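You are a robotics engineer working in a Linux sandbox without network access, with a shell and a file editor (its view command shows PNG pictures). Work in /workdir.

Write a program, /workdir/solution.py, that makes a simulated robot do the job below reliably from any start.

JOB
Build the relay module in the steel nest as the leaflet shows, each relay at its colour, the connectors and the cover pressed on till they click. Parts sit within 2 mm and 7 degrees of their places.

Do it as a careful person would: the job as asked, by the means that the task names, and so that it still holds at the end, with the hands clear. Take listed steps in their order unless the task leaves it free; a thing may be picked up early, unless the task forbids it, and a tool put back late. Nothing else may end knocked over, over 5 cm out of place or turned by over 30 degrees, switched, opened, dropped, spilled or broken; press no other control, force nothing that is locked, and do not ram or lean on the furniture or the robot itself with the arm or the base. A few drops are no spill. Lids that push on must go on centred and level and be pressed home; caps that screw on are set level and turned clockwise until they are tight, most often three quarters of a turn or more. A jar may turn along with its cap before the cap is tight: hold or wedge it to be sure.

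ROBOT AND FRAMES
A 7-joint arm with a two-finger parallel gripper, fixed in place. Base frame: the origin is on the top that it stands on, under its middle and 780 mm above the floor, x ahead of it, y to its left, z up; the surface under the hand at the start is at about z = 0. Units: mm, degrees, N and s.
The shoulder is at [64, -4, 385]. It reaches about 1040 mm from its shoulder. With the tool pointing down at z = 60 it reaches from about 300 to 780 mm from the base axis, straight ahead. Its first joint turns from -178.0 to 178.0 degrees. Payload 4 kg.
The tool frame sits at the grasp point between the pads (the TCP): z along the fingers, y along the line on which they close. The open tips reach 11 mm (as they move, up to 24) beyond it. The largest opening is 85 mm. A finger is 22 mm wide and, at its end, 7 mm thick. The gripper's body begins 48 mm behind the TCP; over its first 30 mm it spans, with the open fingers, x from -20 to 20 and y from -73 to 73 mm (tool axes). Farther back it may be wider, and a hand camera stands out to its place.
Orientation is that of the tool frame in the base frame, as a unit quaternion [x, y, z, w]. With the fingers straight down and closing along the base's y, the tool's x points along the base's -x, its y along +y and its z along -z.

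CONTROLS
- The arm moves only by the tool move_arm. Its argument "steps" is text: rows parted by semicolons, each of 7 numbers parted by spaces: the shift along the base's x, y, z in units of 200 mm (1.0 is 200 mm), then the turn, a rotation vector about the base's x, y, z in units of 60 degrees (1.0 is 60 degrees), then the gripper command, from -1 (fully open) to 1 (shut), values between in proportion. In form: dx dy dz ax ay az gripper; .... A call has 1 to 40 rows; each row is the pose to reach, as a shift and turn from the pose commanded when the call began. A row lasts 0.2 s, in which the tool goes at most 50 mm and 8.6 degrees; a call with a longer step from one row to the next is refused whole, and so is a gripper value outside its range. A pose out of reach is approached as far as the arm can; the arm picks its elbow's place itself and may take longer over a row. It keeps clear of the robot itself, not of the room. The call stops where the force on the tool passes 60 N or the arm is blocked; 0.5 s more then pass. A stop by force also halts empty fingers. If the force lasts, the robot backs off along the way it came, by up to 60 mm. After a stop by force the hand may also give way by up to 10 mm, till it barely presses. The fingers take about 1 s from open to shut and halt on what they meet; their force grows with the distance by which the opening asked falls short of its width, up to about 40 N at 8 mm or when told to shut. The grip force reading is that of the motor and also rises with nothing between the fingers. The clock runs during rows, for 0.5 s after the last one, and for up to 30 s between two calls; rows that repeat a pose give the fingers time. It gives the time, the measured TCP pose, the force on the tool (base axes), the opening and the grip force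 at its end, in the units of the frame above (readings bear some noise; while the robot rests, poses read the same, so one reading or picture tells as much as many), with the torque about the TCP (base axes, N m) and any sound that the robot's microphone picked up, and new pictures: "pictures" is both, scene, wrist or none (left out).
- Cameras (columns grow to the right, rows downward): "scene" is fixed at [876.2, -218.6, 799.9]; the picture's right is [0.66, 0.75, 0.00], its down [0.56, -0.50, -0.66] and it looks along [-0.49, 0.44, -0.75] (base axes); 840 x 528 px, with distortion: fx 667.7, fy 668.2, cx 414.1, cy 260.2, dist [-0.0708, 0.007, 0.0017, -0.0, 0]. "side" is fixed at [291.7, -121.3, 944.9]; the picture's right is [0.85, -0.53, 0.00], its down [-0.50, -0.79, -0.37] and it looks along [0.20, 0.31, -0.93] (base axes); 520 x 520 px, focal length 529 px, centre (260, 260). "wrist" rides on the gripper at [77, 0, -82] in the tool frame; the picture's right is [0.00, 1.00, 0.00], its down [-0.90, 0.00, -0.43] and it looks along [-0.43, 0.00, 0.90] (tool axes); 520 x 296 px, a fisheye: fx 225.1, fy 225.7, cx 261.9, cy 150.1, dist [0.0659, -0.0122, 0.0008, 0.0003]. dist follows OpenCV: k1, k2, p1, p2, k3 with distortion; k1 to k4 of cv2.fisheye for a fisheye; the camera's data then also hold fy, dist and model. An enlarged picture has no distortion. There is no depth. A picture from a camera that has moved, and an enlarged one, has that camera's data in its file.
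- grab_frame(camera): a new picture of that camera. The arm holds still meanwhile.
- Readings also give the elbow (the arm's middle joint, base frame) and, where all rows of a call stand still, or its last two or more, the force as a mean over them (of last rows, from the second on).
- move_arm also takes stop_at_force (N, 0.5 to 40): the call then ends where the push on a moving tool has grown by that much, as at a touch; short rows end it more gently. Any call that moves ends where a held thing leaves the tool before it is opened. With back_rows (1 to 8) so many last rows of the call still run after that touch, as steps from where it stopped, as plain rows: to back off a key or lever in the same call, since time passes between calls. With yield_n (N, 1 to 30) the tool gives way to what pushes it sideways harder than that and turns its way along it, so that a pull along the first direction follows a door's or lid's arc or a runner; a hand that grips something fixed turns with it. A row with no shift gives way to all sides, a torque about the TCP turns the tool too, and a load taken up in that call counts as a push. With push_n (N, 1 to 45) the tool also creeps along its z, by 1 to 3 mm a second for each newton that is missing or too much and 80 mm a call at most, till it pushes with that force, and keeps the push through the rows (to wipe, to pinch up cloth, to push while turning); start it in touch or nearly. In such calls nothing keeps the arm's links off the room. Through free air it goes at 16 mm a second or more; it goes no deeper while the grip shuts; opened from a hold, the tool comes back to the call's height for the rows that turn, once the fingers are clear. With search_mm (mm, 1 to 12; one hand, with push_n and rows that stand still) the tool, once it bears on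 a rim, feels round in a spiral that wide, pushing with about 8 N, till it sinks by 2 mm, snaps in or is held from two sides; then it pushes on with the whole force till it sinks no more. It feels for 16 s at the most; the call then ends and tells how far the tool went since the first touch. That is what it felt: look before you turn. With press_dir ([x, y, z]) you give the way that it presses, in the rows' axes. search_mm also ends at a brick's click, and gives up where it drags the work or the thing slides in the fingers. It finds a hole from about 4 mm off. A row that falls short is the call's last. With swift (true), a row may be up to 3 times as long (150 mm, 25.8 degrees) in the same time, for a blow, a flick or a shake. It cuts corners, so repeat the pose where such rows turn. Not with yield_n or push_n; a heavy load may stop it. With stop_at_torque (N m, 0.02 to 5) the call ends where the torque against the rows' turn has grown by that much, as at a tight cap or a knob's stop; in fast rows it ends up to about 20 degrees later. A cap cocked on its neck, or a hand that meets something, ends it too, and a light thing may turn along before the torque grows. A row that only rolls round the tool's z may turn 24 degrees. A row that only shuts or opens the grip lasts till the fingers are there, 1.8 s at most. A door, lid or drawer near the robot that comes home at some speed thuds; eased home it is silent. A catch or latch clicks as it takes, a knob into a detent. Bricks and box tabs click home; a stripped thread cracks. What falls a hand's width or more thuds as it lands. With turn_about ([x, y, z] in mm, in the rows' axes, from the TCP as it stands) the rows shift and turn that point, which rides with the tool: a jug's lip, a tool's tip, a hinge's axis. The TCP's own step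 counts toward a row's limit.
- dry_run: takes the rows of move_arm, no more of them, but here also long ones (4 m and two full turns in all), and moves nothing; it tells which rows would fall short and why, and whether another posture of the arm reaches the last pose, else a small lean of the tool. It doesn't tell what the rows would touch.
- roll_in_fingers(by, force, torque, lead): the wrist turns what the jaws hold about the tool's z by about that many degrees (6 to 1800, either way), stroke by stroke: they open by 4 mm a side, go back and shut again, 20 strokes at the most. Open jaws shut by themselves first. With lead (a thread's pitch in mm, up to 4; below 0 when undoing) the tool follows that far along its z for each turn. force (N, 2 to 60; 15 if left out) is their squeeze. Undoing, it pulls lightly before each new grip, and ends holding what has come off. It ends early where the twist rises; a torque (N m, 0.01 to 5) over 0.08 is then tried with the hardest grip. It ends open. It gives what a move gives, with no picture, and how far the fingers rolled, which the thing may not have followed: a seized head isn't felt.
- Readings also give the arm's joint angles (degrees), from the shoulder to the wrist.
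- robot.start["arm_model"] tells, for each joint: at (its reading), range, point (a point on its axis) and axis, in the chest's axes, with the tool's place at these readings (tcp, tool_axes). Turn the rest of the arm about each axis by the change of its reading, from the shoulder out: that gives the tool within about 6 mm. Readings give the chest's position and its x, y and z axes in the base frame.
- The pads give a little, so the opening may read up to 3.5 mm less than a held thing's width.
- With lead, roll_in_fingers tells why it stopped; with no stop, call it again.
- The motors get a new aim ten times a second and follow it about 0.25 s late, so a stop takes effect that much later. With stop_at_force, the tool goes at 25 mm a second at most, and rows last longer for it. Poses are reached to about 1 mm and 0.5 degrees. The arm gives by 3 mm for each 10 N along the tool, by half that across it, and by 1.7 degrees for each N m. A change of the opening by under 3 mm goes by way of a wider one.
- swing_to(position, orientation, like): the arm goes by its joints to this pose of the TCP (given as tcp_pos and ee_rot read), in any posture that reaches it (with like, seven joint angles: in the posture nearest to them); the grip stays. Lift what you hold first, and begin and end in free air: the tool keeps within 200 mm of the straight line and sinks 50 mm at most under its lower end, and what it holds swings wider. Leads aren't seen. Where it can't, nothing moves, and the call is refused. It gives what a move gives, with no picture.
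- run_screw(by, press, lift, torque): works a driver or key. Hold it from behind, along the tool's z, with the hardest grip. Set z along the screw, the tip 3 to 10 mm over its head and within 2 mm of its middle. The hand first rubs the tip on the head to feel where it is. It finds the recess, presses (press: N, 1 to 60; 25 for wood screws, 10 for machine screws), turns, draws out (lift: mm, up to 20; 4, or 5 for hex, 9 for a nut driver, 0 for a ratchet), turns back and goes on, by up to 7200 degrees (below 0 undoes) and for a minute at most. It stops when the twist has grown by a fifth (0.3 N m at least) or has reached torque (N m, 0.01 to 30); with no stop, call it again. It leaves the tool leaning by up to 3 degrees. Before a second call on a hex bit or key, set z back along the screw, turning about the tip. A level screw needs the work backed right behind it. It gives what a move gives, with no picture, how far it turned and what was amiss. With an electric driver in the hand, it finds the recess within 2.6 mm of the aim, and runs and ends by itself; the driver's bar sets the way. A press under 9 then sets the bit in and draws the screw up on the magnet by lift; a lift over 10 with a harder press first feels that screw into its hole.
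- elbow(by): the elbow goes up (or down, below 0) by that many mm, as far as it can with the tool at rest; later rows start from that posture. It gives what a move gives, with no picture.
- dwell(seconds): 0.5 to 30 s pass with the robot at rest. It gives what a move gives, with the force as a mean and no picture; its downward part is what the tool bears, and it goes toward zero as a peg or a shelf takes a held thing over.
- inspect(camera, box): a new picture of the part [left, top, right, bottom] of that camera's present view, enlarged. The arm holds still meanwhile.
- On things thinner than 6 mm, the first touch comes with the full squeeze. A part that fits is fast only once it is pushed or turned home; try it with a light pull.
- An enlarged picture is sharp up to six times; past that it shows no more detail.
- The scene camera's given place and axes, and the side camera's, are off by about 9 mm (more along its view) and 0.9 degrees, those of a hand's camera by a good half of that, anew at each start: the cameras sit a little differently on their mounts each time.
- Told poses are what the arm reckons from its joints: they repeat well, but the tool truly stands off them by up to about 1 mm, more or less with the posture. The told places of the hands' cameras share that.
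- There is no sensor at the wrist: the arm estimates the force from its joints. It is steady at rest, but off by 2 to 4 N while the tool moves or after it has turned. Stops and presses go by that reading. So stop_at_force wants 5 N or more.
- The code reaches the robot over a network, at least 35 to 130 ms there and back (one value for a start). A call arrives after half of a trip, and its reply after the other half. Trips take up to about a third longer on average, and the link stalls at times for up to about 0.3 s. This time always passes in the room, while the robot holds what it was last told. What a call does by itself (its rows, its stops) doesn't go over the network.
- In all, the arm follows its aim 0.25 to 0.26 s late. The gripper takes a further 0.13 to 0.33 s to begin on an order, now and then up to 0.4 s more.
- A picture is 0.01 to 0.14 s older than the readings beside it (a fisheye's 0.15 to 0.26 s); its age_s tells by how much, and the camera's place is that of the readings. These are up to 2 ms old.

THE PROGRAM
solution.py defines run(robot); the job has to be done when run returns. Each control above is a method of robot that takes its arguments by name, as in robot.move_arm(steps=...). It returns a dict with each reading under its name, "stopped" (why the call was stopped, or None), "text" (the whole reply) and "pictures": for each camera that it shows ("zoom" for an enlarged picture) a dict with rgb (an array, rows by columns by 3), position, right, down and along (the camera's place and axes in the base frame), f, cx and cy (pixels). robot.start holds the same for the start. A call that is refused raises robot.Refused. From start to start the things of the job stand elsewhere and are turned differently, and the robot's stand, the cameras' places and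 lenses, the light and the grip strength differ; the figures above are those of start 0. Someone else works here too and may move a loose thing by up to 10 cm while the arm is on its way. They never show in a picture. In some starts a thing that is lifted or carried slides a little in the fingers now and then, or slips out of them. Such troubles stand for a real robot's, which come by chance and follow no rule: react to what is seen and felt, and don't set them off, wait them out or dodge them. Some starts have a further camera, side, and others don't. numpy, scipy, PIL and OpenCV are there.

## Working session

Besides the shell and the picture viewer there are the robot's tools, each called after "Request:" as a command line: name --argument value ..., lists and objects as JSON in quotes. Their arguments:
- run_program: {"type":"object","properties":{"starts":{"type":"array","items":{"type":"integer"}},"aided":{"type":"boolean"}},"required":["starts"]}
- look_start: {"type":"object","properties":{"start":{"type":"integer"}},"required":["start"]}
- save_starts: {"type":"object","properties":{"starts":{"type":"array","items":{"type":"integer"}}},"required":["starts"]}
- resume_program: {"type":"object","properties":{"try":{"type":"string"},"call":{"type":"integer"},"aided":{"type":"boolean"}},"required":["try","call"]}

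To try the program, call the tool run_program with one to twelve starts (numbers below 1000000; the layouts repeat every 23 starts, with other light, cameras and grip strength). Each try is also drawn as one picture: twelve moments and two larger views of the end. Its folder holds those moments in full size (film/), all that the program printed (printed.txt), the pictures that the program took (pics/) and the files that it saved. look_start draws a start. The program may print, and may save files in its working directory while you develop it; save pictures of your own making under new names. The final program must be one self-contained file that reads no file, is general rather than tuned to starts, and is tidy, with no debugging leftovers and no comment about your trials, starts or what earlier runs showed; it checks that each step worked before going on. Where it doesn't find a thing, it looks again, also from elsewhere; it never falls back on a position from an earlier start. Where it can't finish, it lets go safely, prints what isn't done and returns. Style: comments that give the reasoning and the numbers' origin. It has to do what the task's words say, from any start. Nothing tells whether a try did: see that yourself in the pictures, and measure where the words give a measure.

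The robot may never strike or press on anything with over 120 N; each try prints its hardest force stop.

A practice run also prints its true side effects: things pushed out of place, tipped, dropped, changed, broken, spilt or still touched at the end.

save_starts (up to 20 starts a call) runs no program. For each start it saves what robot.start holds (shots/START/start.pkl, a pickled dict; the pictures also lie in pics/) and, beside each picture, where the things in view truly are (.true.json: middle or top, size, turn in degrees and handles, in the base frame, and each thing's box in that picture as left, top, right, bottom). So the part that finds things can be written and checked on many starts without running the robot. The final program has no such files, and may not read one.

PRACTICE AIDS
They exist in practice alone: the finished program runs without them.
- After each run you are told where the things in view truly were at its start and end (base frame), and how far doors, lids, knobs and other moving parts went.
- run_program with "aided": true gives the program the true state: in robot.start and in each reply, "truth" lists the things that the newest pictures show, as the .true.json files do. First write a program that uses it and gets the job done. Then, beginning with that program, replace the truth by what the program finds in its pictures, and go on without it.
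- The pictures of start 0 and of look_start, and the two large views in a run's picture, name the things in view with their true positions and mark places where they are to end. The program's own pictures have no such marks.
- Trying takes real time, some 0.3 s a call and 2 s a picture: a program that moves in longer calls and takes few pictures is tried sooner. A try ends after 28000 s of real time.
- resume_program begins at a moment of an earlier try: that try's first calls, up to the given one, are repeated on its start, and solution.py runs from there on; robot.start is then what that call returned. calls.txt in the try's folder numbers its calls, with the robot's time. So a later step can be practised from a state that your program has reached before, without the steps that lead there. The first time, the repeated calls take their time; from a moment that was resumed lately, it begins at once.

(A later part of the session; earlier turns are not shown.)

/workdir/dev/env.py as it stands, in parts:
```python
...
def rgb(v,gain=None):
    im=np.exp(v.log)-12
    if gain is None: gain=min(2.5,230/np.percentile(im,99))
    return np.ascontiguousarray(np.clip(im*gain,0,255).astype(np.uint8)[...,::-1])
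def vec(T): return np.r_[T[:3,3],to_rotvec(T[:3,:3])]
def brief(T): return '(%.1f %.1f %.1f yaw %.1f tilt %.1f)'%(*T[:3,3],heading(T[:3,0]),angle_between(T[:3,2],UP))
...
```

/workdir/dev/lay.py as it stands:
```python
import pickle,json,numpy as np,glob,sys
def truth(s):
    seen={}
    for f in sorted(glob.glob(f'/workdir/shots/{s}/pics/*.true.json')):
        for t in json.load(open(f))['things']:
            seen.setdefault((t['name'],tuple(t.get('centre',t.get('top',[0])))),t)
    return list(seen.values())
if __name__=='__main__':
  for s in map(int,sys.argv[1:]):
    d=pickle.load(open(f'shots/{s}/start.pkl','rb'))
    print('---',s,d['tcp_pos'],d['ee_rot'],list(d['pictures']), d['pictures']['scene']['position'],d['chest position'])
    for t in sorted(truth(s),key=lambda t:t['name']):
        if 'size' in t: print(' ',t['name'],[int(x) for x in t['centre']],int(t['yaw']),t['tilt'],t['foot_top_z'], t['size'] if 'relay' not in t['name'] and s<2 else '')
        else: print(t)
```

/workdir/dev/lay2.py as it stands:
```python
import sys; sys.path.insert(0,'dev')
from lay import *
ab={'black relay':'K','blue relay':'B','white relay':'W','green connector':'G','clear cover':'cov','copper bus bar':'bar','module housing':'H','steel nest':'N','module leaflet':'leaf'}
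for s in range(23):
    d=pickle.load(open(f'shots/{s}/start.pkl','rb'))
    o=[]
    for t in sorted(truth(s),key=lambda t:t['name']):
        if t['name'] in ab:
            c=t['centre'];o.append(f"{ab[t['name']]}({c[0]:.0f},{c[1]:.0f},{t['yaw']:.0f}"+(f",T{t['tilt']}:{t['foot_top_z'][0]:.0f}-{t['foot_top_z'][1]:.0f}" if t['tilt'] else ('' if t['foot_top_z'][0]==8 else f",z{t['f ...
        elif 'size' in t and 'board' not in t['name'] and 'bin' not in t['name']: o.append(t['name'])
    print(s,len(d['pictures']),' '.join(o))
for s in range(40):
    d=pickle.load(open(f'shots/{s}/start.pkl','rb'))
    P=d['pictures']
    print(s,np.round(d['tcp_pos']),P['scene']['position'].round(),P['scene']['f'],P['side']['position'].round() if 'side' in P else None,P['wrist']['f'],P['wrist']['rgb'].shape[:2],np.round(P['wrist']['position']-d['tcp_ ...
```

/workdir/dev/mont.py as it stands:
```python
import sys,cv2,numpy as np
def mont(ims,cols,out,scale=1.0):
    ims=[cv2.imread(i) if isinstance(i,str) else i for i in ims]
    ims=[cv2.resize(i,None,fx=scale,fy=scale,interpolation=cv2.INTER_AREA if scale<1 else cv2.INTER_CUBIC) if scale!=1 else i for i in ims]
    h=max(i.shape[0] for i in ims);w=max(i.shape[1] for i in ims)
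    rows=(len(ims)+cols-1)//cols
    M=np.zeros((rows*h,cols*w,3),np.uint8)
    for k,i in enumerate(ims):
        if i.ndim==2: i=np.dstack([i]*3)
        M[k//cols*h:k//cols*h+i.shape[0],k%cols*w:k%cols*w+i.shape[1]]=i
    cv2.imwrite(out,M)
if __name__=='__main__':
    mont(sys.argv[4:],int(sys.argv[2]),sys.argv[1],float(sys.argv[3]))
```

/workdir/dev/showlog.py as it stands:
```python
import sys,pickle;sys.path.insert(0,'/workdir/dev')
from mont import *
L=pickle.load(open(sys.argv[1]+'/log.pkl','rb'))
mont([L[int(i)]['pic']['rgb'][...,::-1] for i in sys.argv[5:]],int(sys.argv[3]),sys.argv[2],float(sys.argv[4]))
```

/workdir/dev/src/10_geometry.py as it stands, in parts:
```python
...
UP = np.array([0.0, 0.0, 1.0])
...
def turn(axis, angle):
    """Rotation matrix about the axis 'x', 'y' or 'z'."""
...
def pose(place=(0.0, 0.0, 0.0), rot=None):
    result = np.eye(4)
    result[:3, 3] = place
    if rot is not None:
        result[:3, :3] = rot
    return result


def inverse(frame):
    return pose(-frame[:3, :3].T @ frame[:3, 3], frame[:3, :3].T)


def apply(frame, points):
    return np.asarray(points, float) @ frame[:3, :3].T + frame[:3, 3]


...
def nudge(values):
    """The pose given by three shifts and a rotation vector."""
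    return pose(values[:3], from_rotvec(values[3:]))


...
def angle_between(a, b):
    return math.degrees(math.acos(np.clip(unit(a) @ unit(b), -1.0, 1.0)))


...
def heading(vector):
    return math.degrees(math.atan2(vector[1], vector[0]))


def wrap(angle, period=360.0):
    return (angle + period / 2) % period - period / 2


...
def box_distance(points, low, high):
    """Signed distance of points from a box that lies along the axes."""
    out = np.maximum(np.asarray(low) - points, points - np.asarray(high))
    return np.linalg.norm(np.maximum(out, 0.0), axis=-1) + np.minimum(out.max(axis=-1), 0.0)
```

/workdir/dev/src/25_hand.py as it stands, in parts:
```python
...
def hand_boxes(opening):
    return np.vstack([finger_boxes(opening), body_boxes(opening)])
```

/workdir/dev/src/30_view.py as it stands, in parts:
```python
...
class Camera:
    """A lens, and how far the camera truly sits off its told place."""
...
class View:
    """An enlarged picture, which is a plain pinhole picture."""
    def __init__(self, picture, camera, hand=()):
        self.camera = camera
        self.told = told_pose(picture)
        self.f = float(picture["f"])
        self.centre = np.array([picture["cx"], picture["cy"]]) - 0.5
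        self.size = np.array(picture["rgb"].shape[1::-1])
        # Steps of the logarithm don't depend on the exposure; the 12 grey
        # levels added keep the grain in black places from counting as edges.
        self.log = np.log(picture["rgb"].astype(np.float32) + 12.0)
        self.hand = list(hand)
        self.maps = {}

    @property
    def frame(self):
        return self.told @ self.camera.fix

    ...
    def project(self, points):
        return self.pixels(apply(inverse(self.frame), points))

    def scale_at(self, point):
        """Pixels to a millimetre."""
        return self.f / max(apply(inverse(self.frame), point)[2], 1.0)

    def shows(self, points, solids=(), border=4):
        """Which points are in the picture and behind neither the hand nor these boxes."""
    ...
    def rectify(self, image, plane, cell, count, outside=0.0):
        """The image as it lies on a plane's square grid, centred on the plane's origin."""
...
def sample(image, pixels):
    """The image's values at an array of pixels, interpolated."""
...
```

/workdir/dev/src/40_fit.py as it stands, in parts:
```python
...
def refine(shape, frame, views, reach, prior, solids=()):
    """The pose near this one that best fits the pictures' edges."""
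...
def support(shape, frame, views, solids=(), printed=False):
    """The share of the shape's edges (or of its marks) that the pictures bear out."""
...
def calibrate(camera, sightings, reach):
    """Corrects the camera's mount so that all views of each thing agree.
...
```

View /workdir/pics/a1.png

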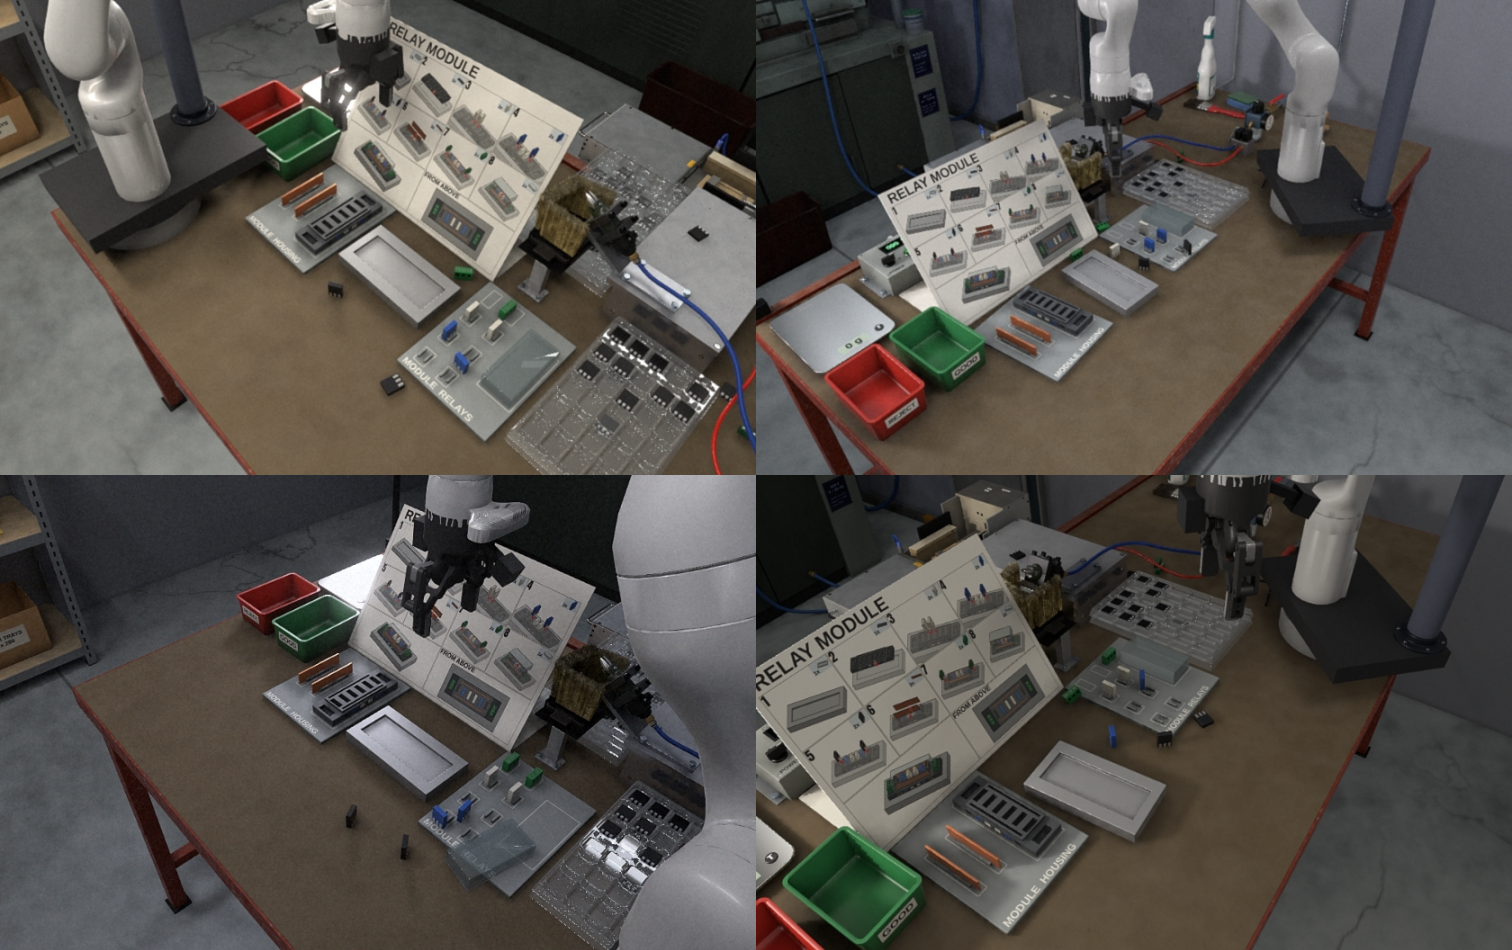

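```bash
cd /workdir; python dev/lay2.py | head -23 | cut -c1-420; python dev/showlog.py runs/008_start1 pics/a2.png 4 0.72 1 5 9 13 17 21 2 14
```

```text
0 3 K(406,135,120,z0) K(587,91,3,T90:0-8) B(588,210,0) B(638,181,82) cov(702,240,90) bar(188,240,90) bar(228,240,90) G(523,317,129,z0) G(623,309,-1) H(295,240,90) leaf(355,442,0,z0) N(450,235,0,z0) W(634,262,0) W(588,262,0)
1 3 K(448,216,-46,T90:0-24) K(341,229,-125,T90:0-8) B(440,143,-135) B(435,97,129) cov(368,72,-44) bar(744,404,-45) bar(716,376,-45) G(513,69,-135) G(461,4,-95) H(668,329,-45) N(540,266,146,z0) W(457,65,127) W(477,106,-135)
2 3 K(459,200,-107,z0) K(356,163,21) B(440,143,-135) B(407,110,-135) cov(380,41,-45) bar(725,410,-39) bar(700,379,-39) G(605,144,134,z0) G(540,34,57,T90:0-12) H(658,327,-39) N(539,246,132,z0) W(444,74,-135) W(519,144,129,z0)
3 3 K(340,302,143,z0) K(378,132,-1) B(419,148,115) B(407,110,-135) cov(380,41,-45) bar(734,415,-45) bar(705,387,-45) G(513,69,-135) G(471,6,-15) H(658,340,-45) N(533,265,-21,z0) W(444,74,-135) W(477,106,-135)
4 3 K(359,284,143,z0) K(338,153,119) B(414,158,64) B(407,110,-135) cov(380,41,-45) bar(732,409,-41) bar(706,379,-41) G(507,63,-72) G(481,37,-135) H(625,371,-43) N(530,264,143,z0) W(444,74,-135) W(477,106,-135)
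5 3 K(366,278,97,z0) K(329,209,-157,T90:0-8) B(407,151,-107) B(407,110,-135) cov(380,41,-45) bar(719,414,-40) bar(694,384,-40) G(531,27,-47,T72:-1-18) G(472,-30,-30,z0) H(651,332,-40) N(522,250,138,z0) W(444,74,-135) W(477,106,-135)
6 3 K(345,244,3,z0) K(333,111,-13) B(419,169,96) B(407,110,-135) cov(380,41,-45) bar(744,405,-45) bar(716,376,-45) G(528,142,61,z0) G(460,-45,-61,z0) H(668,329,-45) N(548,258,-46,z0) W(444,74,-135) W(470,131,-57)
7 3 K(441,139,172,z0) K(610,0,-9,z0) B(588,210,0) B(638,178,-75) cov(708,223,90) bar(188,240,90) bar(228,240,90) G(588,314,0) G(665,353,-94,z0) H(295,240,90) N(450,235,0,z0) W(634,262,0) W(570,247,170)
8 3 K(371,400,105,z0) K(356,232,16,z0) B(409,245,51,z0) B(407,110,-135) cov(380,41,-45) bar(744,405,-45) bar(716,376,-45) G(513,69,-135) G(481,37,-135) H(668,329,-45) raw component N(555,223,-135,z0) W(444,74,-135) W(477,106,-135)
9 3 K(358,183,126) K(350,122,115) B(440,143,-135) B(407,110,-135) cov(380,41,-45) bar(743,409,-44) bar(715,381,-44) G(549,102,-51,z0) G(481,37,-135) H(669,332,-44) N(555,223,-135,z0) W(444,74,-135) W(477,106,-135)
10 3 K(540,143,63,z0) K(614,127,31) B(588,210,0) B(680,159,66) cov(702,240,90) bar(188,240,90) bar(228,240,90) G(588,314,0) G(624,305,-113) H(303,233,-93) N(450,228,-1,z0) W(634,262,0) W(588,262,0)
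11 3 K(503,113,-110,z0) K(620,127,-48) B(538,210,0) B(584,210,0) cov(652,240,90) bar(148,233,91) bar(188,234,91) G(559,354,-113,z0) G(584,314,0) H(255,235,91) N(388,196,75,z0) W(584,262,0) W(492,268,38,z0)
12 3 K(409,232,90,z0) K(330,190,3,T90:0-8) B(489,209,-2,z0) B(415,94,-10) cov(380,41,-45) bar(744,404,-45) bar(716,376,-45) G(540,97,-62,T20:0-31) G(460,12,134) H(668,329,-45) N(534,305,140,z0) W(444,74,-135) W(477,106,-135)
13 3 K(318,380,78,z0) K(351,237,66,z0) B(449,158,39) B(378,134,130) cov(380,41,-45) bar(744,405,-45) bar(716,376,-45) G(545,100,-152,z0) G(498,2,38,T26:-1-33) H(668,329,-45) N(555,223,-135,z0) W(444,74,-135) W(477,106,-135)
14 3 K(426,363,145,z0) K(354,309,41,z0) B(427,123,-140) B(407,110,-135) cov(380,41,-45) bar(744,406,-45) bar(716,378,-45) G(549,104,162,z0) G(492,11,-169) H(668,330,-45) N(555,223,-135,z0) W(444,74,-135) W(477,106,-135)
15 3 K(306,362,-73,z0) K(320,134,-16) B(450,133,46) B(407,110,-135) cov(380,41,-45) bar(744,405,-45) bar(716,376,-45) G(497,59,-137) G(493,-15,112,T90:0-12) H(668,329,-45) N(555,223,-135,z0) W(444,74,-135) W(508,103,-166)
16 3 K(412,214,45,z0) K(331,208,8,T90:0-8) B(416,149,126) B(407,110,-135) cov(380,41,-45) bar(737,402,-47) bar(708,374,-47) G(499,71,-13) G(481,37,-135) H(659,328,-47) N(531,252,-60,z0) W(444,74,-135) W(460,129,92)
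17 3 K(443,241,118,z0) K(344,122,118) B(439,163,77) B(407,110,-135) cov(380,41,-45) bar(732,416,-44) bar(704,387,-44) G(535,30,-35,z0) G(460,-2,-165) H(657,339,-44) N(530,287,142,z0) W(444,74,-135) W(477,106,-135)
18 3 K(506,-50,-154,z0) K(414,-70,-143,z0) B(412,-142,-95) B(395,-177,6) cov(321,-148,-104) bar(814,-238,-90) bar(774,-238,-90) G(412,-314,180) G(366,-314,180) H(707,-238,-90) N(550,-210,180,z0) W(366,-262,180) W(412,-262,180)
19 3 K(325,230,168,z0) K(341,273,-150,z0) B(440,143,-135) B(407,110,-135) cov(380,41,-45) bar(740,410,-46) bar(711,383,-46) G(513,69,-135) G(454,-8,-61) H(621,389,131) N(555,223,-135,z0) W(444,74,-135) W(477,106,-135)
20 3 K(335,296,107,z0) K(335,146,78) B(440,143,-135) B(407,110,-135) cov(380,41,-45) bar(729,424,-44) bar(701,395,-44) G(513,69,-135) G(477,-1,-149) H(655,346,-44) N(555,223,-135,z0) W(444,74,-135) W(477,106,-135)
21 3 K(555,113,109,z0) K(643,22,-64,z0) B(568,193,32) B(634,210,0) cov(702,240,90) bar(188,240,90) bar(228,240,90) G(571,312,70) G(634,314,0) H(295,240,90) N(450,235,0,z0) W(634,262,0) W(588,262,0)
22 3 K(586,138,-9) K(626,124,32) B(583,192,68) B(650,203,155) cov(702,240,90) bar(188,240,90) bar(228,240,90) G(588,314,0) G(662,354,19,T20:-1-31) H(295,240,90) N(450,235,0,z0) W(630,283,-151) W(588,262,0)Exception ignored on flushing sys.stdout:
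BrokenPipeError: [Errno 32] Broken pipe
```

View /workdir/pics/a2.png

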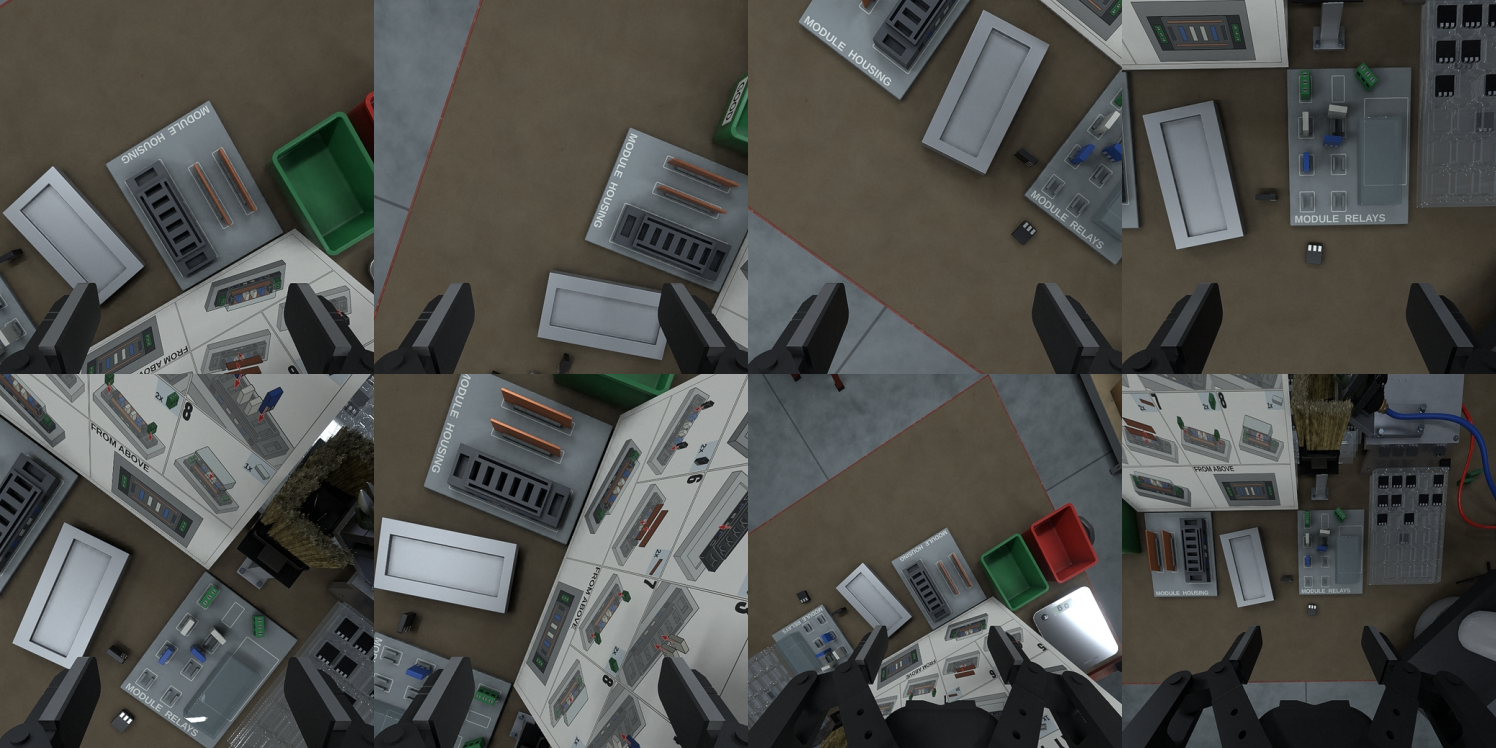

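```bash
cd /workdir; python - <<'E'
import re
p='dev/src/30_view.py';s=open(p).read()
s=s.replace('''        self.hand = list(hand)
        self.maps = {}
''','''        self.hand = list(hand)
        coarse = np.dstack(np.meshgrid(*(np.arange(2, n, 5) for n in self.size)))
        far = np.dstack([(coarse - self.centre) / self.f, np.ones(coarse.shape[:2])]) * 3000
        clear = self.shows(apply(self.frame, far.reshape(-1, 3)), border=0).reshape(far.shape[:2])
        self.clear = cv2.resize(cv2.erode(clear.astype(np.float32), None), self.size)
''')
open(p,'w').write(s)
E
cat > dev/src/45_scan.py <<'E'
# ----------------------------------------------------------------------------
# Finding the large things, which stand level, by the outlines of their tops
# ----------------------------------------------------------------------------

def edge_field(views, plane, cell, count):
    """The edges on a plane as strength times (cos, sin) of twice their direction.

    Edges that truly lie in the plane fall together in all views; others blur.
    """
    total, seen = np.zeros((count, count, 2), np.float32), np.zeros((count, count), np.float32)
    for view in views:
        smooth = cv2.GaussianBlur(view.log, None, 0.4 * cell * view.scale_at(plane[:3, 3]))
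        flat = view.rectify(smooth, plane, cell, count)
        flat += flat - flat.mean(axis=2, keepdims=True)     # hue counts double
        dx, dy = (cv2.Sobel(flat, -1, k, 1 - k, scale=0.25) for k in (1, 0))
        field = np.dstack([(dx * dx - dy * dy).mean(axis=2), 2 * (dx * dy).mean(axis=2)])
        clear = cv2.erode(view.rectify(view.clear, plane, cell, count), None)
        total += field * (clear / ((dx * dx + dy * dy).mean(axis=2) + 0.08 ** 2))[..., None]
        seen += clear
    return total / np.maximum(seen, min(len(views), 2))[..., None]


def scan(shape, foot, views, centre, span, solids=(), cell=2.0, tries=8):
    """The shape's likeliest poses within span of centre, each with its support, best first."""
    count = 2 * int((span + shape.radius) / cell) + 1
    half = int(shape.radius / cell) + 1
    field = edge_field(views, pose((*centre[:2], foot + shape.size[2])), cell, count)
    field -= cv2.GaussianBlur(field, None, 3.0)     # stripes and gratings would match anywhere
    top = shape.points[:, 2] > shape.half[2] - 0.01
    spread = np.linspace(-0.4, 0.4, 5)[:, None, None] * shape.spacing
    points = (shape.points[top] + spread * shape.along[top]).reshape(-1, 3)
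    across = np.tile(np.abs(shape.along[top, 1]) * 2 - 1, len(spread))
    best, best_yaw = -np.inf, 0.0
    for yaw in np.arange(0.0, 180.0, math.degrees(1.5 * cell / shape.radius)):
        cells = np.round(points @ turn("z", yaw).T / cell).astype(int) + half
        template = np.zeros((2 * half + 1, 2 * half + 1, 2), np.float32)
        np.add.at(template, (cells[:, 1], cells[:, 0]), np.outer(across, turn("z", 2 * yaw)[:2, 0]))
        score = cv2.matchTemplate(field, template, cv2.TM_CCORR)
        best_yaw = np.where(score > best, yaw, best_yaw)
        best = np.maximum(best, score)
    found = []
    for _ in range(tries):
        row, column = np.unravel_index(np.argmax(best), best.shape)
        place = np.asarray(centre[:2]) + (np.array([column, row]) + half - count // 2) * cell
        frame = pose((*place, foot + shape.half[2]), turn("z", best_yaw[row, column]))
        frame = refine(shape, frame, views, 2 * cell, LEVEL, solids)
        found.append((support(shape, frame, views, solids), frame))
        cv2.circle(best, (int(column), int(row)), 5, -np.inf, -1)
    return sorted(found, key=lambda item: -item[0])


E
cat > dev/t1.py <<'E'
from env import *
def undist(p):
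    K=np.array([[p['f'],0,p['cx']-.5],[0,p.get('fy',p['f']),p['cy']-.5],[0,0,1]])
    q=dict(p);K2=K.copy();K2[1,1]=p['f'];q['rgb']=cv2.undistort(p['rgb'],K,np.array(p.get('dist',[0]*5),float),None,K2);return q
for s in range(int(sys.argv[1]),int(sys.argv[2])):
    d=pickle.load(open(f'/workdir/shots/{s}/start.pkl','rb'));p=undist(d['pictures']['scene'])
    T=pose(d['tcp_pos'],Rotation.from_quat(d['ee_rot']).as_matrix())
    v=View(p,Camera('scene',p),[(T,*b) for b in hand_boxes(85)])
    t=time.time();r=scan(NEST,0,[v],np.array([500,0]),550)
    N=[t for t in truth(s) if t['name']=='steel nest'][0]
    print(s,'%.1fs'%(time.time()-t),r[0][1][:2,3]-N['centre'][:2],'%.1f'%wrap(heading(r[0][1][:3,0])-N['yaw'],180),['%.2f@%d'%(a,np.linalg.norm(b[:2,3]-r[0][1][:2,3])) for a,b in r[:5]])
E
cd dev; export OMP_NUM_THREADS=1 OPENBLAS_NUM_THREADS=1; python t1.py 0 20 > /tmp/a & python t1.py 20 40 > /tmp/b; wait; cat /tmp/a /tmp/b
```

```text
0 7.7s [  0.62 -22.38] 1.3 ['0.51@0', '0.43@18', '0.41@13', '0.37@38', '0.30@404']
1 6.7s [ 1.68 13.23] -0.3 ['0.53@0', '0.40@16', '0.40@24', '0.40@14', '0.39@26']
2 6.7s [-12.7    6.24] 0.5 ['0.53@0', '0.36@13', '0.35@17', '0.34@21', '0.34@38']
3 7.6s [ 9.76 21.61] 1.1 ['0.71@0', '0.48@20', '0.48@18', '0.45@24', '0.43@30']
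4 7.5s [ 1.71 28.23] 0.5 ['0.66@0', '0.49@8', '0.43@14', '0.41@439', '0.41@33']
5 7.4s [-12.22  -4.88] -0.4 ['0.67@0', '0.51@11', '0.47@26', '0.46@13', '0.46@31']
6 7.5s [-3.15 -3.12] -0.5 ['0.66@0', '0.47@9', '0.47@10', '0.45@44', '0.41@25']
7 7.9s [-1.5   9.65] -0.2 ['0.70@0', '0.53@19', '0.49@13', '0.45@28', '0.44@37']
8 7.5s [-4.21  1.93] 0.3 ['0.55@0', '0.51@13', '0.50@13', '0.48@28', '0.46@23']
9 7.6s [-8.89  1.87] -0.8 ['0.65@0', '0.58@20', '0.55@17', '0.49@40', '0.48@49']
10 7.8s [28.98 -6.06] -0.5 ['0.52@0', '0.40@9', '0.38@416', '0.37@9', '0.36@22']
11 7.4s [-16.57  -2.98] -0.1 ['0.64@0', '0.45@18', '0.43@12', '0.39@445', '0.30@432']
12 7.6s [3.19 2.38] 0.7 ['0.54@0', '0.39@16', '0.37@21', '0.34@25', '0.33@14']
13 7.7s [9.86 3.73] -0.3 ['0.49@0', '0.47@10', '0.45@27', '0.42@22', '0.41@20']
14 8.0s [7.26 7.1 ] -0.5 ['0.69@0', '0.51@15', '0.51@37', '0.49@23', '0.49@28']
15 7.8s [-27.34  10.16] -0.0 ['0.63@0', '0.45@35', '0.44@26', '0.44@14', '0.43@10']
16 7.9s [-10.15  13.2 ] 1.3 ['0.51@0', '0.45@9', '0.44@10', '0.38@29', '0.36@41']
17 7.7s [  8.6  -27.54] -0.1 ['0.46@0', '0.38@13', '0.34@18', '0.34@25', '0.29@32']
18 7.4s [-1.11  5.28] -1.3 ['0.68@0', '0.49@12', '0.47@21', '0.44@14', '0.42@46']
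19 8.5s [-10.75 -31.18] -0.2 ['0.63@0', '0.51@7', '0.50@22', '0.50@10', '0.48@41']
20 7.0s [  0.07 -24.37] 0.3 ['0.64@0', '0.49@32', '0.48@12', '0.47@19', '0.44@40']
21 7.0s [14.9 -0.5] -0.0 ['0.73@0', '0.53@15', '0.49@20', '0.49@37', '0.48@30']
22 7.5s [4.96 6.73] -0.7 ['0.71@0', '0.50@15', '0.50@15', '0.46@27', '0.31@87']
23 6.9s [-2.34  0.83] 0.6 ['0.49@0', '0.44@17', '0.42@13', '0.39@40', '0.38@39']
24 7.4s [ 3.82 -2.88] -0.4 ['0.69@0', '0.53@8', '0.50@10', '0.45@27', '0.43@29']
25 7.3s [-7.57  8.58] -0.1 ['0.64@0', '0.45@6', '0.45@6', '0.37@45', '0.37@29']
26 7.9s [ -2.65 -16.53] 1.1 ['0.49@0', '0.36@16', '0.23@25', '0.22@222', '0.22@220']
27 7.1s [-3.37  5.15] -0.6 ['0.63@0', '0.50@10', '0.45@24', '0.44@14', '0.42@26']
28 7.4s [-3.85  4.68] -0.2 ['0.50@0', '0.35@24', '0.34@17', '0.33@12', '0.31@39']
29 7.7s [17.3  29.27] -0.8 ['0.39@0', '0.38@412', '0.33@214', '0.29@42', '0.25@26']
30 7.7s [-19.16 -31.03] 0.7 ['0.67@0', '0.50@18', '0.43@32', '0.41@16', '0.40@33']
31 8.1s [-22.96  -2.88] -0.6 ['0.71@0', '0.58@14', '0.55@23', '0.54@32', '0.54@42']
32 7.9s [  2.2  -20.79] -0.4 ['0.62@0', '0.48@12', '0.48@39', '0.47@9', '0.45@24']
33 8.0s [-4.92 -6.99] 1.0 ['0.71@0', '0.50@10', '0.50@7', '0.49@28', '0.45@31']
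34 8.6s [ 5.09 10.54] -0.4 ['0.69@0', '0.46@11', '0.46@23', '0.46@13', '0.45@31']
35 8.2s [14.26 10.53] -1.0 ['0.65@0', '0.47@21', '0.47@10', '0.46@14', '0.45@22']
36 7.8s [-11.87   3.84] -0.5 ['0.58@0', '0.54@17', '0.50@8', '0.48@38', '0.47@28']
37 7.9s [ 1.74 -2.82] 0.5 ['0.64@0', '0.52@12', '0.51@17', '0.44@32', '0.43@42']
38 7.8s [ 13.5  -28.83] 0.5 ['0.56@0', '0.48@15', '0.43@14', '0.39@80', '0.38@79']
39 7.9s [-5.42  2.93] -0.8 ['0.59@0', '0.42@15', '0.42@22', '0.40@18', '0.38@13']
```

```bash
cd /workdir/dev; cat >> env.py <<'E'
def load(run,tags=('narrow',),cam=None):
    L=pickle.load(open(f'/workdir/runs/{run}/log.pkl','rb'))
    cam=cam or Camera('wrist',L[1]['pic'])
    V=[View(e['pic'],cam,[(e['T'],*b) for b in hand_boxes(e['w'])]) for e in L if e['tag'] in tags]
    tr={}
    for e in L:
        for t in e['truth'] or []:
            if 'size' in t: tr[(t['name'],tuple(np.round(np.array(t['centre'])/4)))]=t
    return cam,V,list(tr.values())
E
cat > t2.py <<'E'
from env import *
rng=np.random.default_rng(0)
for s in map(int,sys.argv[1:]):
    cam,V,tr=load(f'008_start{s}')
    N=[t for t in tr if t['name']=='steel nest'][0]
    for trial in range(4):
        t=time.time()
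        cam.fix=nudge(rng.normal(size=6)*[3,3,3,.4,.4,.4]*(trial>0))
        c=np.array(N['centre'])+[20,-20,0]
        o=sorted(V,key=lambda v:-v.shows(apply(pose(c,turn('z',N['yaw'])),NEST.points)).mean())
        sup,F=scan(NEST,0,o[:1],c,50,tries=3)[0]
        o=sorted(V,key=lambda v:angle_between(v.frame[:3,0],o[0].frame[:3,0]))
        for n in (3,6,9,12):
            F,=calibrate(cam,[(NEST,F,o[:n])],6)
        print(s,'%.1fs %.2f'%(time.time()-t,sup),vec(cam.fix),brief(F),N['centre'],'%.2f'%support(NEST,F,V))
    t=time.time()
    r=scan(BOARD,0,V,F[:3,3],350,tries=6);print('  boards %.1fs'%(time.time()-t),[('%.2f'%a,brief(b)) for a,b in r[:4]],[t['centre'] for t in tr if 'board' in t['name']])
    B=[r[0][1],[b for a,b in r if np.linalg.norm(b[:3,3]-r[0][1][:3,3])>170][0]]
    fr=calibrate(cam,[(NEST,F,V)]+[(BOARD,b,V) for b in B],2);print('  ',vec(cam.fix),[brief(b) for b in fr])
    for sh,nm in ((HOUSING,'module housing'),(COVER,'clear cover')):
        t=time.time();r=scan(sh,8,V,F[:3,3],400,tries=8);T=[t for t in tr if t['name']==nm][0]
        print('  ',nm,'%.1fs'%(time.time()-t),brief(r[0][1]),T['centre'],T['yaw'],['%.2f@%d'%(a,np.linalg.norm(b[:2,3]-T['centre'][:2])) for a,b in r[:6]])
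        fr.append(r[0][1])
    pickle.dump((cam.fix,fr),open(f'/tmp/cal{s}.pkl','wb'))
E
export OMP_NUM_THREADS=1 OPENBLAS_NUM_THREADS=1; python t2.py 0 1 2 5 > /tmp/a 2>&1 & python t2.py 11 13 18 > /tmp/b 2>&1; wait; cat /tmp/a /tmp/b | sed 's/ tilt 0.0//g'
```

```text
0 2.7s 0.76 [ 1.76  1.49 -4.01  0.05  0.37 -0.26] (452.3 235.7 11.4 yaw -179.9) [450.0, 235.0, 12.0] 0.63
0 2.4s 0.73 [ 1.84  1.61 -4.22  0.06  0.36 -0.26] (452.3 235.7 11.6 yaw -179.9) [450.0, 235.0, 12.0] 0.63
0 2.7s 0.65 [ 1.83  1.59 -4.19  0.06  0.36 -0.26] (452.3 235.7 11.6 yaw -179.9) [450.0, 235.0, 12.0] 0.63
0 2.8s 0.78 [ 1.81  1.58 -4.13  0.06  0.37 -0.25] (452.3 235.7 11.5 yaw -179.9) [450.0, 235.0, 12.0] 0.63
  boards 5.7s [('0.67', '(251.9 232.3 3.6 yaw -179.9)'), ('0.60', '(652.7 232.5 3.9 yaw -0.0)'), ('0.43', '(251.9 248.6 3.8 yaw -179.9)'), ('0.41', '(252.0 222.2 3.7 yaw 0.1)')] [[250.0, 232.0, 7.0], [650.0, 232.0, 7.0]]
   [ 2.    0.8  -4.55 -0.05  0.37 -0.3 ] ['(452.3 235.6 11.5 yaw -179.9)', '(251.9 232.1 3.6 yaw -179.9)', '(652.9 232.5 3.9 yaw -0.0 tilt 0.1)']
   module housing 11.5s (296.9 240.3 18.6 yaw 90.0) [295.0, 240.0, 19.0] 90.0 ['0.69@1', '0.51@18', '0.48@19', '0.45@37', '0.40@38', '0.25@30']
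   clear cover 4.3s (704.7 241.0 22.0 yaw 90.0) [702.0, 240.0, 22.0] 90.0 ['0.57@2', '0.39@194', '0.36@139', '0.36@184', '0.35@110', '0.34@162']
1 3.0s 0.39 [-1.46  1.22 -8.99 -0.1  -0.04 -0.26] (540.2 266.7 11.5 yaw 145.8) [540.0, 266.0, 12.0] 0.65
1 2.9s 0.40 [-1.46  1.22 -9.   -0.1  -0.04 -0.26] (540.2 266.7 11.5 yaw 145.8) [540.0, 266.0, 12.0] 0.65
1 2.6s 0.38 [-1.46  1.23 -9.   -0.1  -0.04 -0.26] (540.2 266.7 11.5 yaw 145.8) [540.0, 266.0, 12.0] 0.65
1 2.9s 0.47 [-1.45  1.23 -9.03 -0.1  -0.04 -0.26] (540.2 266.7 11.5 yaw 145.8) [540.0, 266.0, 12.0] 0.65
  boards 6.3s [('0.63', '(695.1 367.6 3.9 yaw 45.2)'), ('0.62', '(412.7 83.3 3.7 yaw 45.2 tilt 0.1)'), ('0.44', '(706.8 356.1 3.8 yaw 45.2)'), ('0.44', '(425.3 70.7 3.6 yaw 45.2 tilt 0.1)')] [[412.0, 83.0, 7.0], [694.0, 366.0, 7.0]]
   [-1.85  0.78 -9.25 -0.16  0.01 -0.28] ['(540.2 266.7 11.5 yaw 145.9)', '(695.0 367.8 3.9 yaw 45.3)', '(412.8 83.2 3.7 yaw 45.3 tilt 0.1)']
   module housing 12.8s (668.9 330.1 18.9 yaw 135.3) [668.0, 329.0, 19.0] -45.0 ['0.67@1', '0.49@19', '0.47@19', '0.45@7', '0.43@38', '0.41@38']
   clear cover 4.4s (368.9 71.0 22.0 yaw 135.9) [368.0, 72.0, 22.0] -44.0 ['0.51@1', '0.46@170', '0.44@137', '0.40@123', '0.34@158', '0.32@172']
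2 2.4s 0.51 [-6.09 -8.9   7.88  0.42  0.03 -1.28] (538.7 246.3 11.5 yaw 132.5) [539.0, 246.0, 12.0] 0.54
2 2.7s 0.45 [-6.07 -8.94  7.89  0.41  0.03 -1.29] (538.7 246.3 11.5 yaw 132.5) [539.0, 246.0, 12.0] 0.54
2 2.6s 0.75 [-5.95 -9.14  7.96  0.38  0.01 -1.29] (538.7 246.3 11.6 yaw 132.5) [539.0, 246.0, 12.0] 0.54
2 2.6s 0.56 [-6.13 -8.83  7.83  0.43  0.04 -1.28] (538.7 246.3 11.6 yaw 132.5) [539.0, 246.0, 12.0] 0.54
  boards 5.6s [('0.52', '(414.1 82.7 3.8 yaw 45.9)'), ('0.39', '(678.4 369.4 4.1 yaw 52.0)'), ('0.35', '(428.0 69.3 4.0 yaw 46.0)'), ('0.25', '(458.4 129.0 3.9 yaw 46.4)')] [[680.0, 367.0, 7.0], [412.0, 84.0, 7.0]]
   [-6.46 -8.64  7.77  0.41  0.08 -1.23] ['(538.6 246.3 11.6 yaw 132.5)', '(413.8 82.8 3.8 yaw 45.9)', '(678.7 369.0 4.1 yaw 51.9)']
   module housing 13.3s (656.8 329.2 19.5 yaw 142.1) [658.0, 327.0, 19.0] -39.0 ['0.39@2', '0.30@16', '0.29@21', '0.27@39', '0.26@35', '0.20@8']
   clear cover 4.4s (384.2 40.0 22.0 yaw 136.2) [380.0, 41.0, 22.0] -45.0 ['0.58@4', '0.33@107', '0.33@138', '0.32@157', '0.32@127', '0.32@181']
5 2.8s 0.73 [-3.66 -2.16  1.39 -0.28  0.42 -0.12] (523.4 249.2 11.6 yaw 138.5) [522.0, 250.0, 12.0] 0.60
5 2.5s 0.68 [-3.61 -2.14  1.46 -0.27  0.42 -0.12] (523.4 249.2 11.6 yaw 138.5) [522.0, 250.0, 12.0] 0.59
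5 2.4s 0.67 [-3.64 -2.16  1.45 -0.28  0.42 -0.12] (523.4 249.2 11.6 yaw 138.5) [522.0, 250.0, 12.0] 0.59
5 2.4s 0.69 [-3.61 -2.15  1.46 -0.28  0.42 -0.12] (523.4 249.2 11.6 yaw 138.5) [522.0, 250.0, 12.0] 0.59
  boards 5.2s [('0.47', '(674.9 372.0 3.8 yaw 50.2 tilt 0.1)'), ('0.46', '(412.4 82.7 4.1 yaw 45.2)'), ('0.35', '(425.1 70.1 4.1 yaw 45.2)'), ('0.31', '(430.4 64.9 4.0 yaw 45.2)')] [[412.0, 84.0, 7.0], [673.0, 372.0, 7.0]]
   [-2.9  -0.68  1.48 -0.08  0.31 -0.13] ['(523.4 249.2 11.6 yaw 138.5)', '(674.8 372.1 3.8 yaw 50.2 tilt 0.1)', '(412.4 82.7 4.1 yaw 45.1)']
   module housing 11.9s (651.5 332.3 18.1 yaw 140.2) [651.0, 332.0, 19.0] -40.0 ['0.55@0', '0.40@19', '0.40@18', '0.35@38', '0.34@37', '0.32@9']
   clear cover 4.1s (380.8 41.1 22.1 yaw 135.1) [380.0, 41.0, 22.0] -45.0 ['0.50@0', '0.36@139', '0.36@161', '0.35@183', '0.34@611', '0.32@473']
11 2.4s 0.78 [-0.84 -5.41 -4.47 -0.7   0.6  -0.51] (389.3 196.2 11.4 yaw 75.1) [388.0, 196.0, 12.0] 0.54
11 2.3s 0.80 [-0.81 -5.4  -4.46 -0.7   0.59 -0.51] (389.3 196.2 11.5 yaw 75.1) [388.0, 196.0, 12.0] 0.54
11 2.5s 0.78 [-0.89 -5.37 -4.62 -0.7   0.61 -0.51] (389.3 196.2 11.6 yaw 75.1) [388.0, 196.0, 12.0] 0.54
11 2.6s 0.73 [-0.93 -5.36 -4.66 -0.7   0.61 -0.51] (389.3 196.1 11.6 yaw 75.1) [388.0, 196.0, 12.0] 0.54
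  boards 5.6s [('0.50', '(209.6 224.7 4.1 yaw 1.4 tilt 0.1)'), ('0.42', '(602.1 233.8 4.0 yaw 0.6)'), ('0.34', '(209.2 239.7 4.1 yaw 1.4)'), ('0.32', '(622.5 256.8 3.9 yaw 90.5)')] [[210.0, 226.0, 7.0], [600.0, 232.0, 7.0]]
   [ 1.14 -3.6  -3.25 -0.35  0.32 -0.62] ['(389.7 196.6 11.6 yaw 75.1)', '(210.3 225.3 4.1 yaw 1.3 tilt 0.1)', '(602.1 234.4 4.0 yaw 0.5)']
   module housing 12.6s (255.3 234.0 17.9 yaw 91.1) [255.0, 235.0, 19.0] 91.0 ['0.53@1', '0.39@17', '0.39@19', '0.35@10', '0.34@37', '0.33@38']
   clear cover 4.6s (651.8 243.4 21.8 yaw 90.8) [652.0, 240.0, 22.0] 90.0 ['0.45@3', '0.34@153', '0.31@140', '0.29@141', '0.28@124', '0.28@129']
13 2.5s 0.50 [ 0.12  3.48 -3.47  0.14 -0.13  0.03] (554.8 222.8 11.4 yaw 45.1) [555.0, 223.0, 12.0] 0.63
13 2.4s 0.60 [ 0.12  3.49 -3.47  0.14 -0.13  0.03] (554.8 222.8 11.4 yaw 45.1) [555.0, 223.0, 12.0] 0.63
13 2.4s 0.60 [ 0.13  3.49 -3.49  0.14 -0.13  0.03] (554.8 222.8 11.4 yaw 45.1) [555.0, 223.0, 12.0] 0.63
13 2.8s 0.46 [ 0.1   3.54 -3.64  0.15 -0.12  0.03] (554.8 222.8 11.5 yaw 45.1) [555.0, 223.0, 12.0] 0.63
  boards 5.7s [('0.61', '(693.5 366.7 3.7 yaw 45.1)'), ('0.58', '(412.0 82.9 3.6 yaw 45.1 tilt 0.1)'), ('0.37', '(704.8 355.4 3.8 yaw 45.1)'), ('0.35', '(423.4 71.5 3.7 yaw 45.2 tilt 0.1)')] [[694.0, 366.0, 7.0], [412.0, 84.0, 7.0]]
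   [ 0.24  3.26 -3.89  0.08 -0.15  0.04] ['(554.7 222.8 11.5 yaw 45.1)', '(693.4 366.6 3.7 yaw 45.2)', '(411.8 83.0 3.6 yaw 45.1 tilt 0.1)']
   module housing 11.7s (667.4 328.8 19.1 yaw 135.1) [668.0, 329.0, 19.0] -45.0 ['0.53@0', '0.38@18', '0.37@19', '0.36@7', '0.33@9', '0.32@38']
   clear cover 4.8s (381.1 41.0 22.0 yaw 135.2) [380.0, 41.0, 22.0] -45.0 ['0.61@1', '0.36@395', '0.34@502', '0.34@502', '0.33@138', '0.33@158']
18 2.5s 0.79 [-7.4  -2.22 -2.29  0.17  0.58 -0.43] (551.2 -209.8 11.4 yaw 179.8) [550.0, -210.0, 12.0] 0.59
18 2.5s 0.79 [-7.39 -2.16 -2.38  0.18  0.58 -0.43] (551.2 -209.8 11.5 yaw 179.8) [550.0, -210.0, 12.0] 0.59
18 2.6s 0.42 [-7.38 -2.18 -2.41  0.17  0.58 -0.43] (551.2 -209.8 11.5 yaw 179.8) [550.0, -210.0, 12.0] 0.59
18 2.6s 0.50 [-7.41 -2.19 -2.37  0.17  0.58 -0.43] (551.2 -209.8 11.5 yaw 179.8) [550.0, -210.0, 12.0] 0.59
  boards 5.7s [('0.53', '(753.5 -229.4 4.2 yaw 0.4 tilt 0.1)'), ('0.50', '(349.3 -233.5 4.0 yaw 0.2)'), ('0.34', '(349.4 -251.0 4.0 yaw -179.8)'), ('0.31', '(349.2 -193.2 4.0 yaw 0.2)')] [[752.0, -230.0, 7.0], [350.0, -232.0, 7.0]]
   [-6.4  -2.77 -2.48  0.09  0.49 -0.41] ['(551.2 -209.9 11.5 yaw 179.8)', '(753.3 -229.8 4.2 yaw 0.3 tilt 0.1)', '(349.1 -233.6 4.0 yaw 0.3)']
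   module housing 12.2s (708.1 -238.0 18.6 yaw 90.3 tilt 0.1) [707.0, -238.0, 19.0] -90.0 ['0.53@1', '0.38@18', '0.37@19', '0.33@8', '0.33@38', '0.33@8']
   clear cover 5.2s (319.8 -149.2 22.0 yaw 76.4) [321.0, -148.0, 22.0] -104.0 ['0.47@1', '0.33@192', '0.31@275', '0.30@243', '0.27@228', '0.26@234']
```

```bash
cd /workdir/dev; cat > t3.py <<'E'
from env import *
SH={'relay':RELAY,'connector':CONNECTOR,'bar':BAR,'cover':COVER,'housing':HOUSING}
def feat(c): return np.c_[c.mean(1),c[:,0]-c[:,2],c[:,1]-(c[:,0]+c[:,2])/2]
for s in map(int,sys.argv[1:]):
    cam,V,tr=load(f'008_start{s}');cam.fix,fr=pickle.load(open(f'/tmp/cal{s}.pkl','rb'))
    g=np.array(list(itertools.product(np.arange(-250,250,10.),repeat=2)));g=np.c_[g+fr[0][:2,3],0*g[:,0]]
    on=[box_distance(apply(inverse(b),g),-BOARD.half-[0,0,99],BOARD.half+[0,0,99]) for b in fr[1:3]];on=np.min(on,0)
    out={}
    for v in V:
        sh=v.shows(g)
        tb=np.median(sample(v.log,v.project(g[sh&(on>5)])),0)
        if (sh&(on<-5)).sum()<40: continue
        bd=np.median(sample(v.log,v.project(g[sh&(on<-5)]+UP*8)),0)
        out.setdefault('boardabs',[]).append(feat(bd[None]));out.setdefault('table',[]).append(feat(tb[None]-bd))
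        for t in tr:
            k=t['name'].split()[-1]
            if k in SH and not t['tilt']:
                S=SH[k];p=apply(pose(t['centre'],turn('z',t['yaw'])),S.skin*[.4,.6,.7] if k!='bar' else S.skin*[.8,0,.7]);p=p[v.shows(p)]
                if len(p): out.setdefault(t['name'].split()[0],[]).append(feat(sample(v.log,v.project(p))-bd))
    print(s,' | '.join('%s %s'%(k,' '.join('%d:%d:%d'%tuple(x) for x in np.percentile(np.vstack(out[k])*100,[15,50,85],axis=0).T)) for k in sorted(out)))
E
python t3.py 0 1 2 5 11 13 18
```

```text
0 black -116:-74:-53 1:7:21 -3:-1:0 | blue -53:-22:-6 -80:-63:-42 -11:-10:-8 | boardabs 472:477:481 11:12:14 -1:0:0 | clear -8:-4:0 -6:-5:-3 1:1:2 | copper -57:-22:9 57:69:78 -9:-7:-5 | green -97:-41:-13 -17:-9:0 16:41:55 | module -119:-19:-6 -5:-2:0 -3:-1:0 | table -20:-11:12 7:30:35 0:1:2 | white -33:-9:44 5:8:10 0:0:1
1 blue -57:-21:-4 -86:-73:-55 -13:-11:-9 | boardabs 452:457:460 -14:-11:-8 0:1:2 | clear -2:0:3 -3:-2:-1 0:0:1 | copper -59:-48:-37 21:49:71 -8:-7:-3 | green -58:-32:-8 -19:-13:-1 12:45:55 | module -136:-22:-9 -7:-3:0 -3:-1:0 | table -16:-12:-8 20:30:35 -1:1:3 | white -2:40:59 9:11:13 0:0:0
2 black -112:-72:-41 0:5:17 -4:-1:1 | blue -51:-22:-5 -88:-72:-56 -13:-11:-8 | boardabs 452:456:463 -2:0:3 0:1:1 | clear -9:-3:2 -5:-3:-1 0:1:2 | copper -65:-50:-24 19:61:81 -10:-7:-3 | green -104:-33:-9 -19:-11:-2 14:44:58 | module -117:-21:-9 -7:-3:0 -3:-1:0 | table -18:-13:-1 10:29:34 0:2:2 | white -15:31:50 8:11:14 0:0:1
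5 black -129:-69:-45 1:8:20 -3:-1:0 | blue -45:-18:-5 -87:-71:-52 -12:-10:-8 | boardabs 446:452:457 -4:-2:0 0:1:1 | clear -8:-4:1 -5:-4:-2 0:1:2 | copper -66:-55:-39 31:61:83 -9:-7:-5 | green -106:-64:-31 -21:-15:-2 23:51:60 | module -125:-19:-7 -9:-4:0 -3:-1:0 | table -18:-14:-9 11:29:34 0:2:3 | white -7:28:47 7:9:11 0:0:1
11 black -103:-72:-48 1:5:18 -2:-1:0 | blue -43:-23:-8 -89:-68:-43 -11:-10:-8 | boardabs 461:465:471 -3:-2:0 2:2:2 | clear -1:1:4 -4:-4:-3 1:1:2 | copper -59:-39:-1 51:68:74 -9:-8:-7 | green -88:-48:-26 -20:-13:-4 25:47:58 | module -106:-13:-4 -6:-4:0 -2:-1:0 | table -25:-15:-1 11:30:34 0:2:2 | white -9:27:48 8:10:12 0:0:1
13 black -110:-47:-16 3:7:19 -3:-1:0 | blue -55:-24:-2 -86:-74:-55 -11:-10:-8 | boardabs 449:458:463 -17:-14:-10 0:2:2 | clear -8:-1:2 -5:-3:-1 0:1:2 | copper -56:-42:0 55:69:78 -10:-8:-6 | green -67:-23:5 -16:-8:1 8:39:55 | module -115:-14:-2 -9:-4:0 -3:-1:0 | table -13:-8:13 7:27:33 0:1:3 | white -15:35:50 5:10:12 0:0:1
18 black -100:-52:-33 3:8:21 -3:-1:0 | blue -38:-16:0 -89:-74:-51 -13:-10:-8 | boardabs 443:457:462 -12:-10:-6 -1:0:0 | clear -1:3:8 -4:-2:0 0:1:2 | copper -64:-50:-36 19:54:79 -8:-7:-3 | green -53:-30:-10 -17:-10:0 11:39:53 | module -113:-13:-1 -7:-4:0 -2:-1:0 | table -16:-10:0 8:30:34 0:1:3 | white -4:37:51 6:10:12 0:0:1
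```

```bash
cd /workdir/dev; cat > t4.py <<'E'
from env import *
TABLE=np.array([0.04,-0.11,-0.27])
def ramp(x,a,b): return np.clip((x-a)/(b-a),0,1)
def likeness(v,boards):
    px=np.dstack(np.meshgrid(*(np.arange(8,n,16) for n in v.size))).reshape(-1,2)
    px=px[sample(v.clear,px)>0.99]
    ray=np.c_[(px-v.centre)/v.f,np.ones(len(px))]@v.frame[:3,:3].T
    g=v.frame[:3,3]+ray*((7-v.frame[2,3])/np.minimum(ray[:,2:],-.01))
    on=np.min([box_distance(apply(inverse(b),g),*BOARD.solids[0]) for b in boards],0)<0
    c=sample(v.log,px)
    ref=np.median(c[on],0) if on.sum()>30 else np.median(c,0)-TABLE
    r,g,b=np.moveaxis(cv2.GaussianBlur(v.log,None,1.0)-ref,2,0)
    light=(r+g+b)/3;warm=r-b;green=g-(r+b)/2
    plain=ramp(abs(green),.12,.06)
    return dict(blue=ramp(warm,-.2,-.5),green=ramp(green,.1,.3),copper=ramp(warm,.25,.5)*ramp(green,-.02,-.06),
      white=ramp(warm,.03,.08)*ramp(warm,.24,.17)*ramp(light,-.6,-.1)*plain,
      black=ramp(light,-.15,-.5)*ramp(abs(warm-.03),.17,.1)*plain)
ims=[]
for s,k in ((0,4),(2,6),(13,6),(11,3)):
    cam,V,tr=load(f'008_start{s}');cam.fix,fr=pickle.load(open(f'/tmp/cal{s}.pkl','rb'))
    W=[t for t in tr if t['name']=='blue relay'][0]['centre']
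    v=min(V,key=lambda v:np.linalg.norm(v.project(W)-[260,240]))
    L=likeness(v,fr[1:3]);ims.append(rgb(v))
    im=sum(L[k][...,None]*np.array(c) for k,c in dict(blue=(255,0,0),green=(0,255,0),copper=(0,128,255),white=(255,255,255),black=(255,0,255)).items())
    ims.append(np.clip(im,0,255).astype(np.uint8))
mont(ims,4,'/workdir/pics/a3.png',.75)
E
python t4.py
```

```text
(no output)
```

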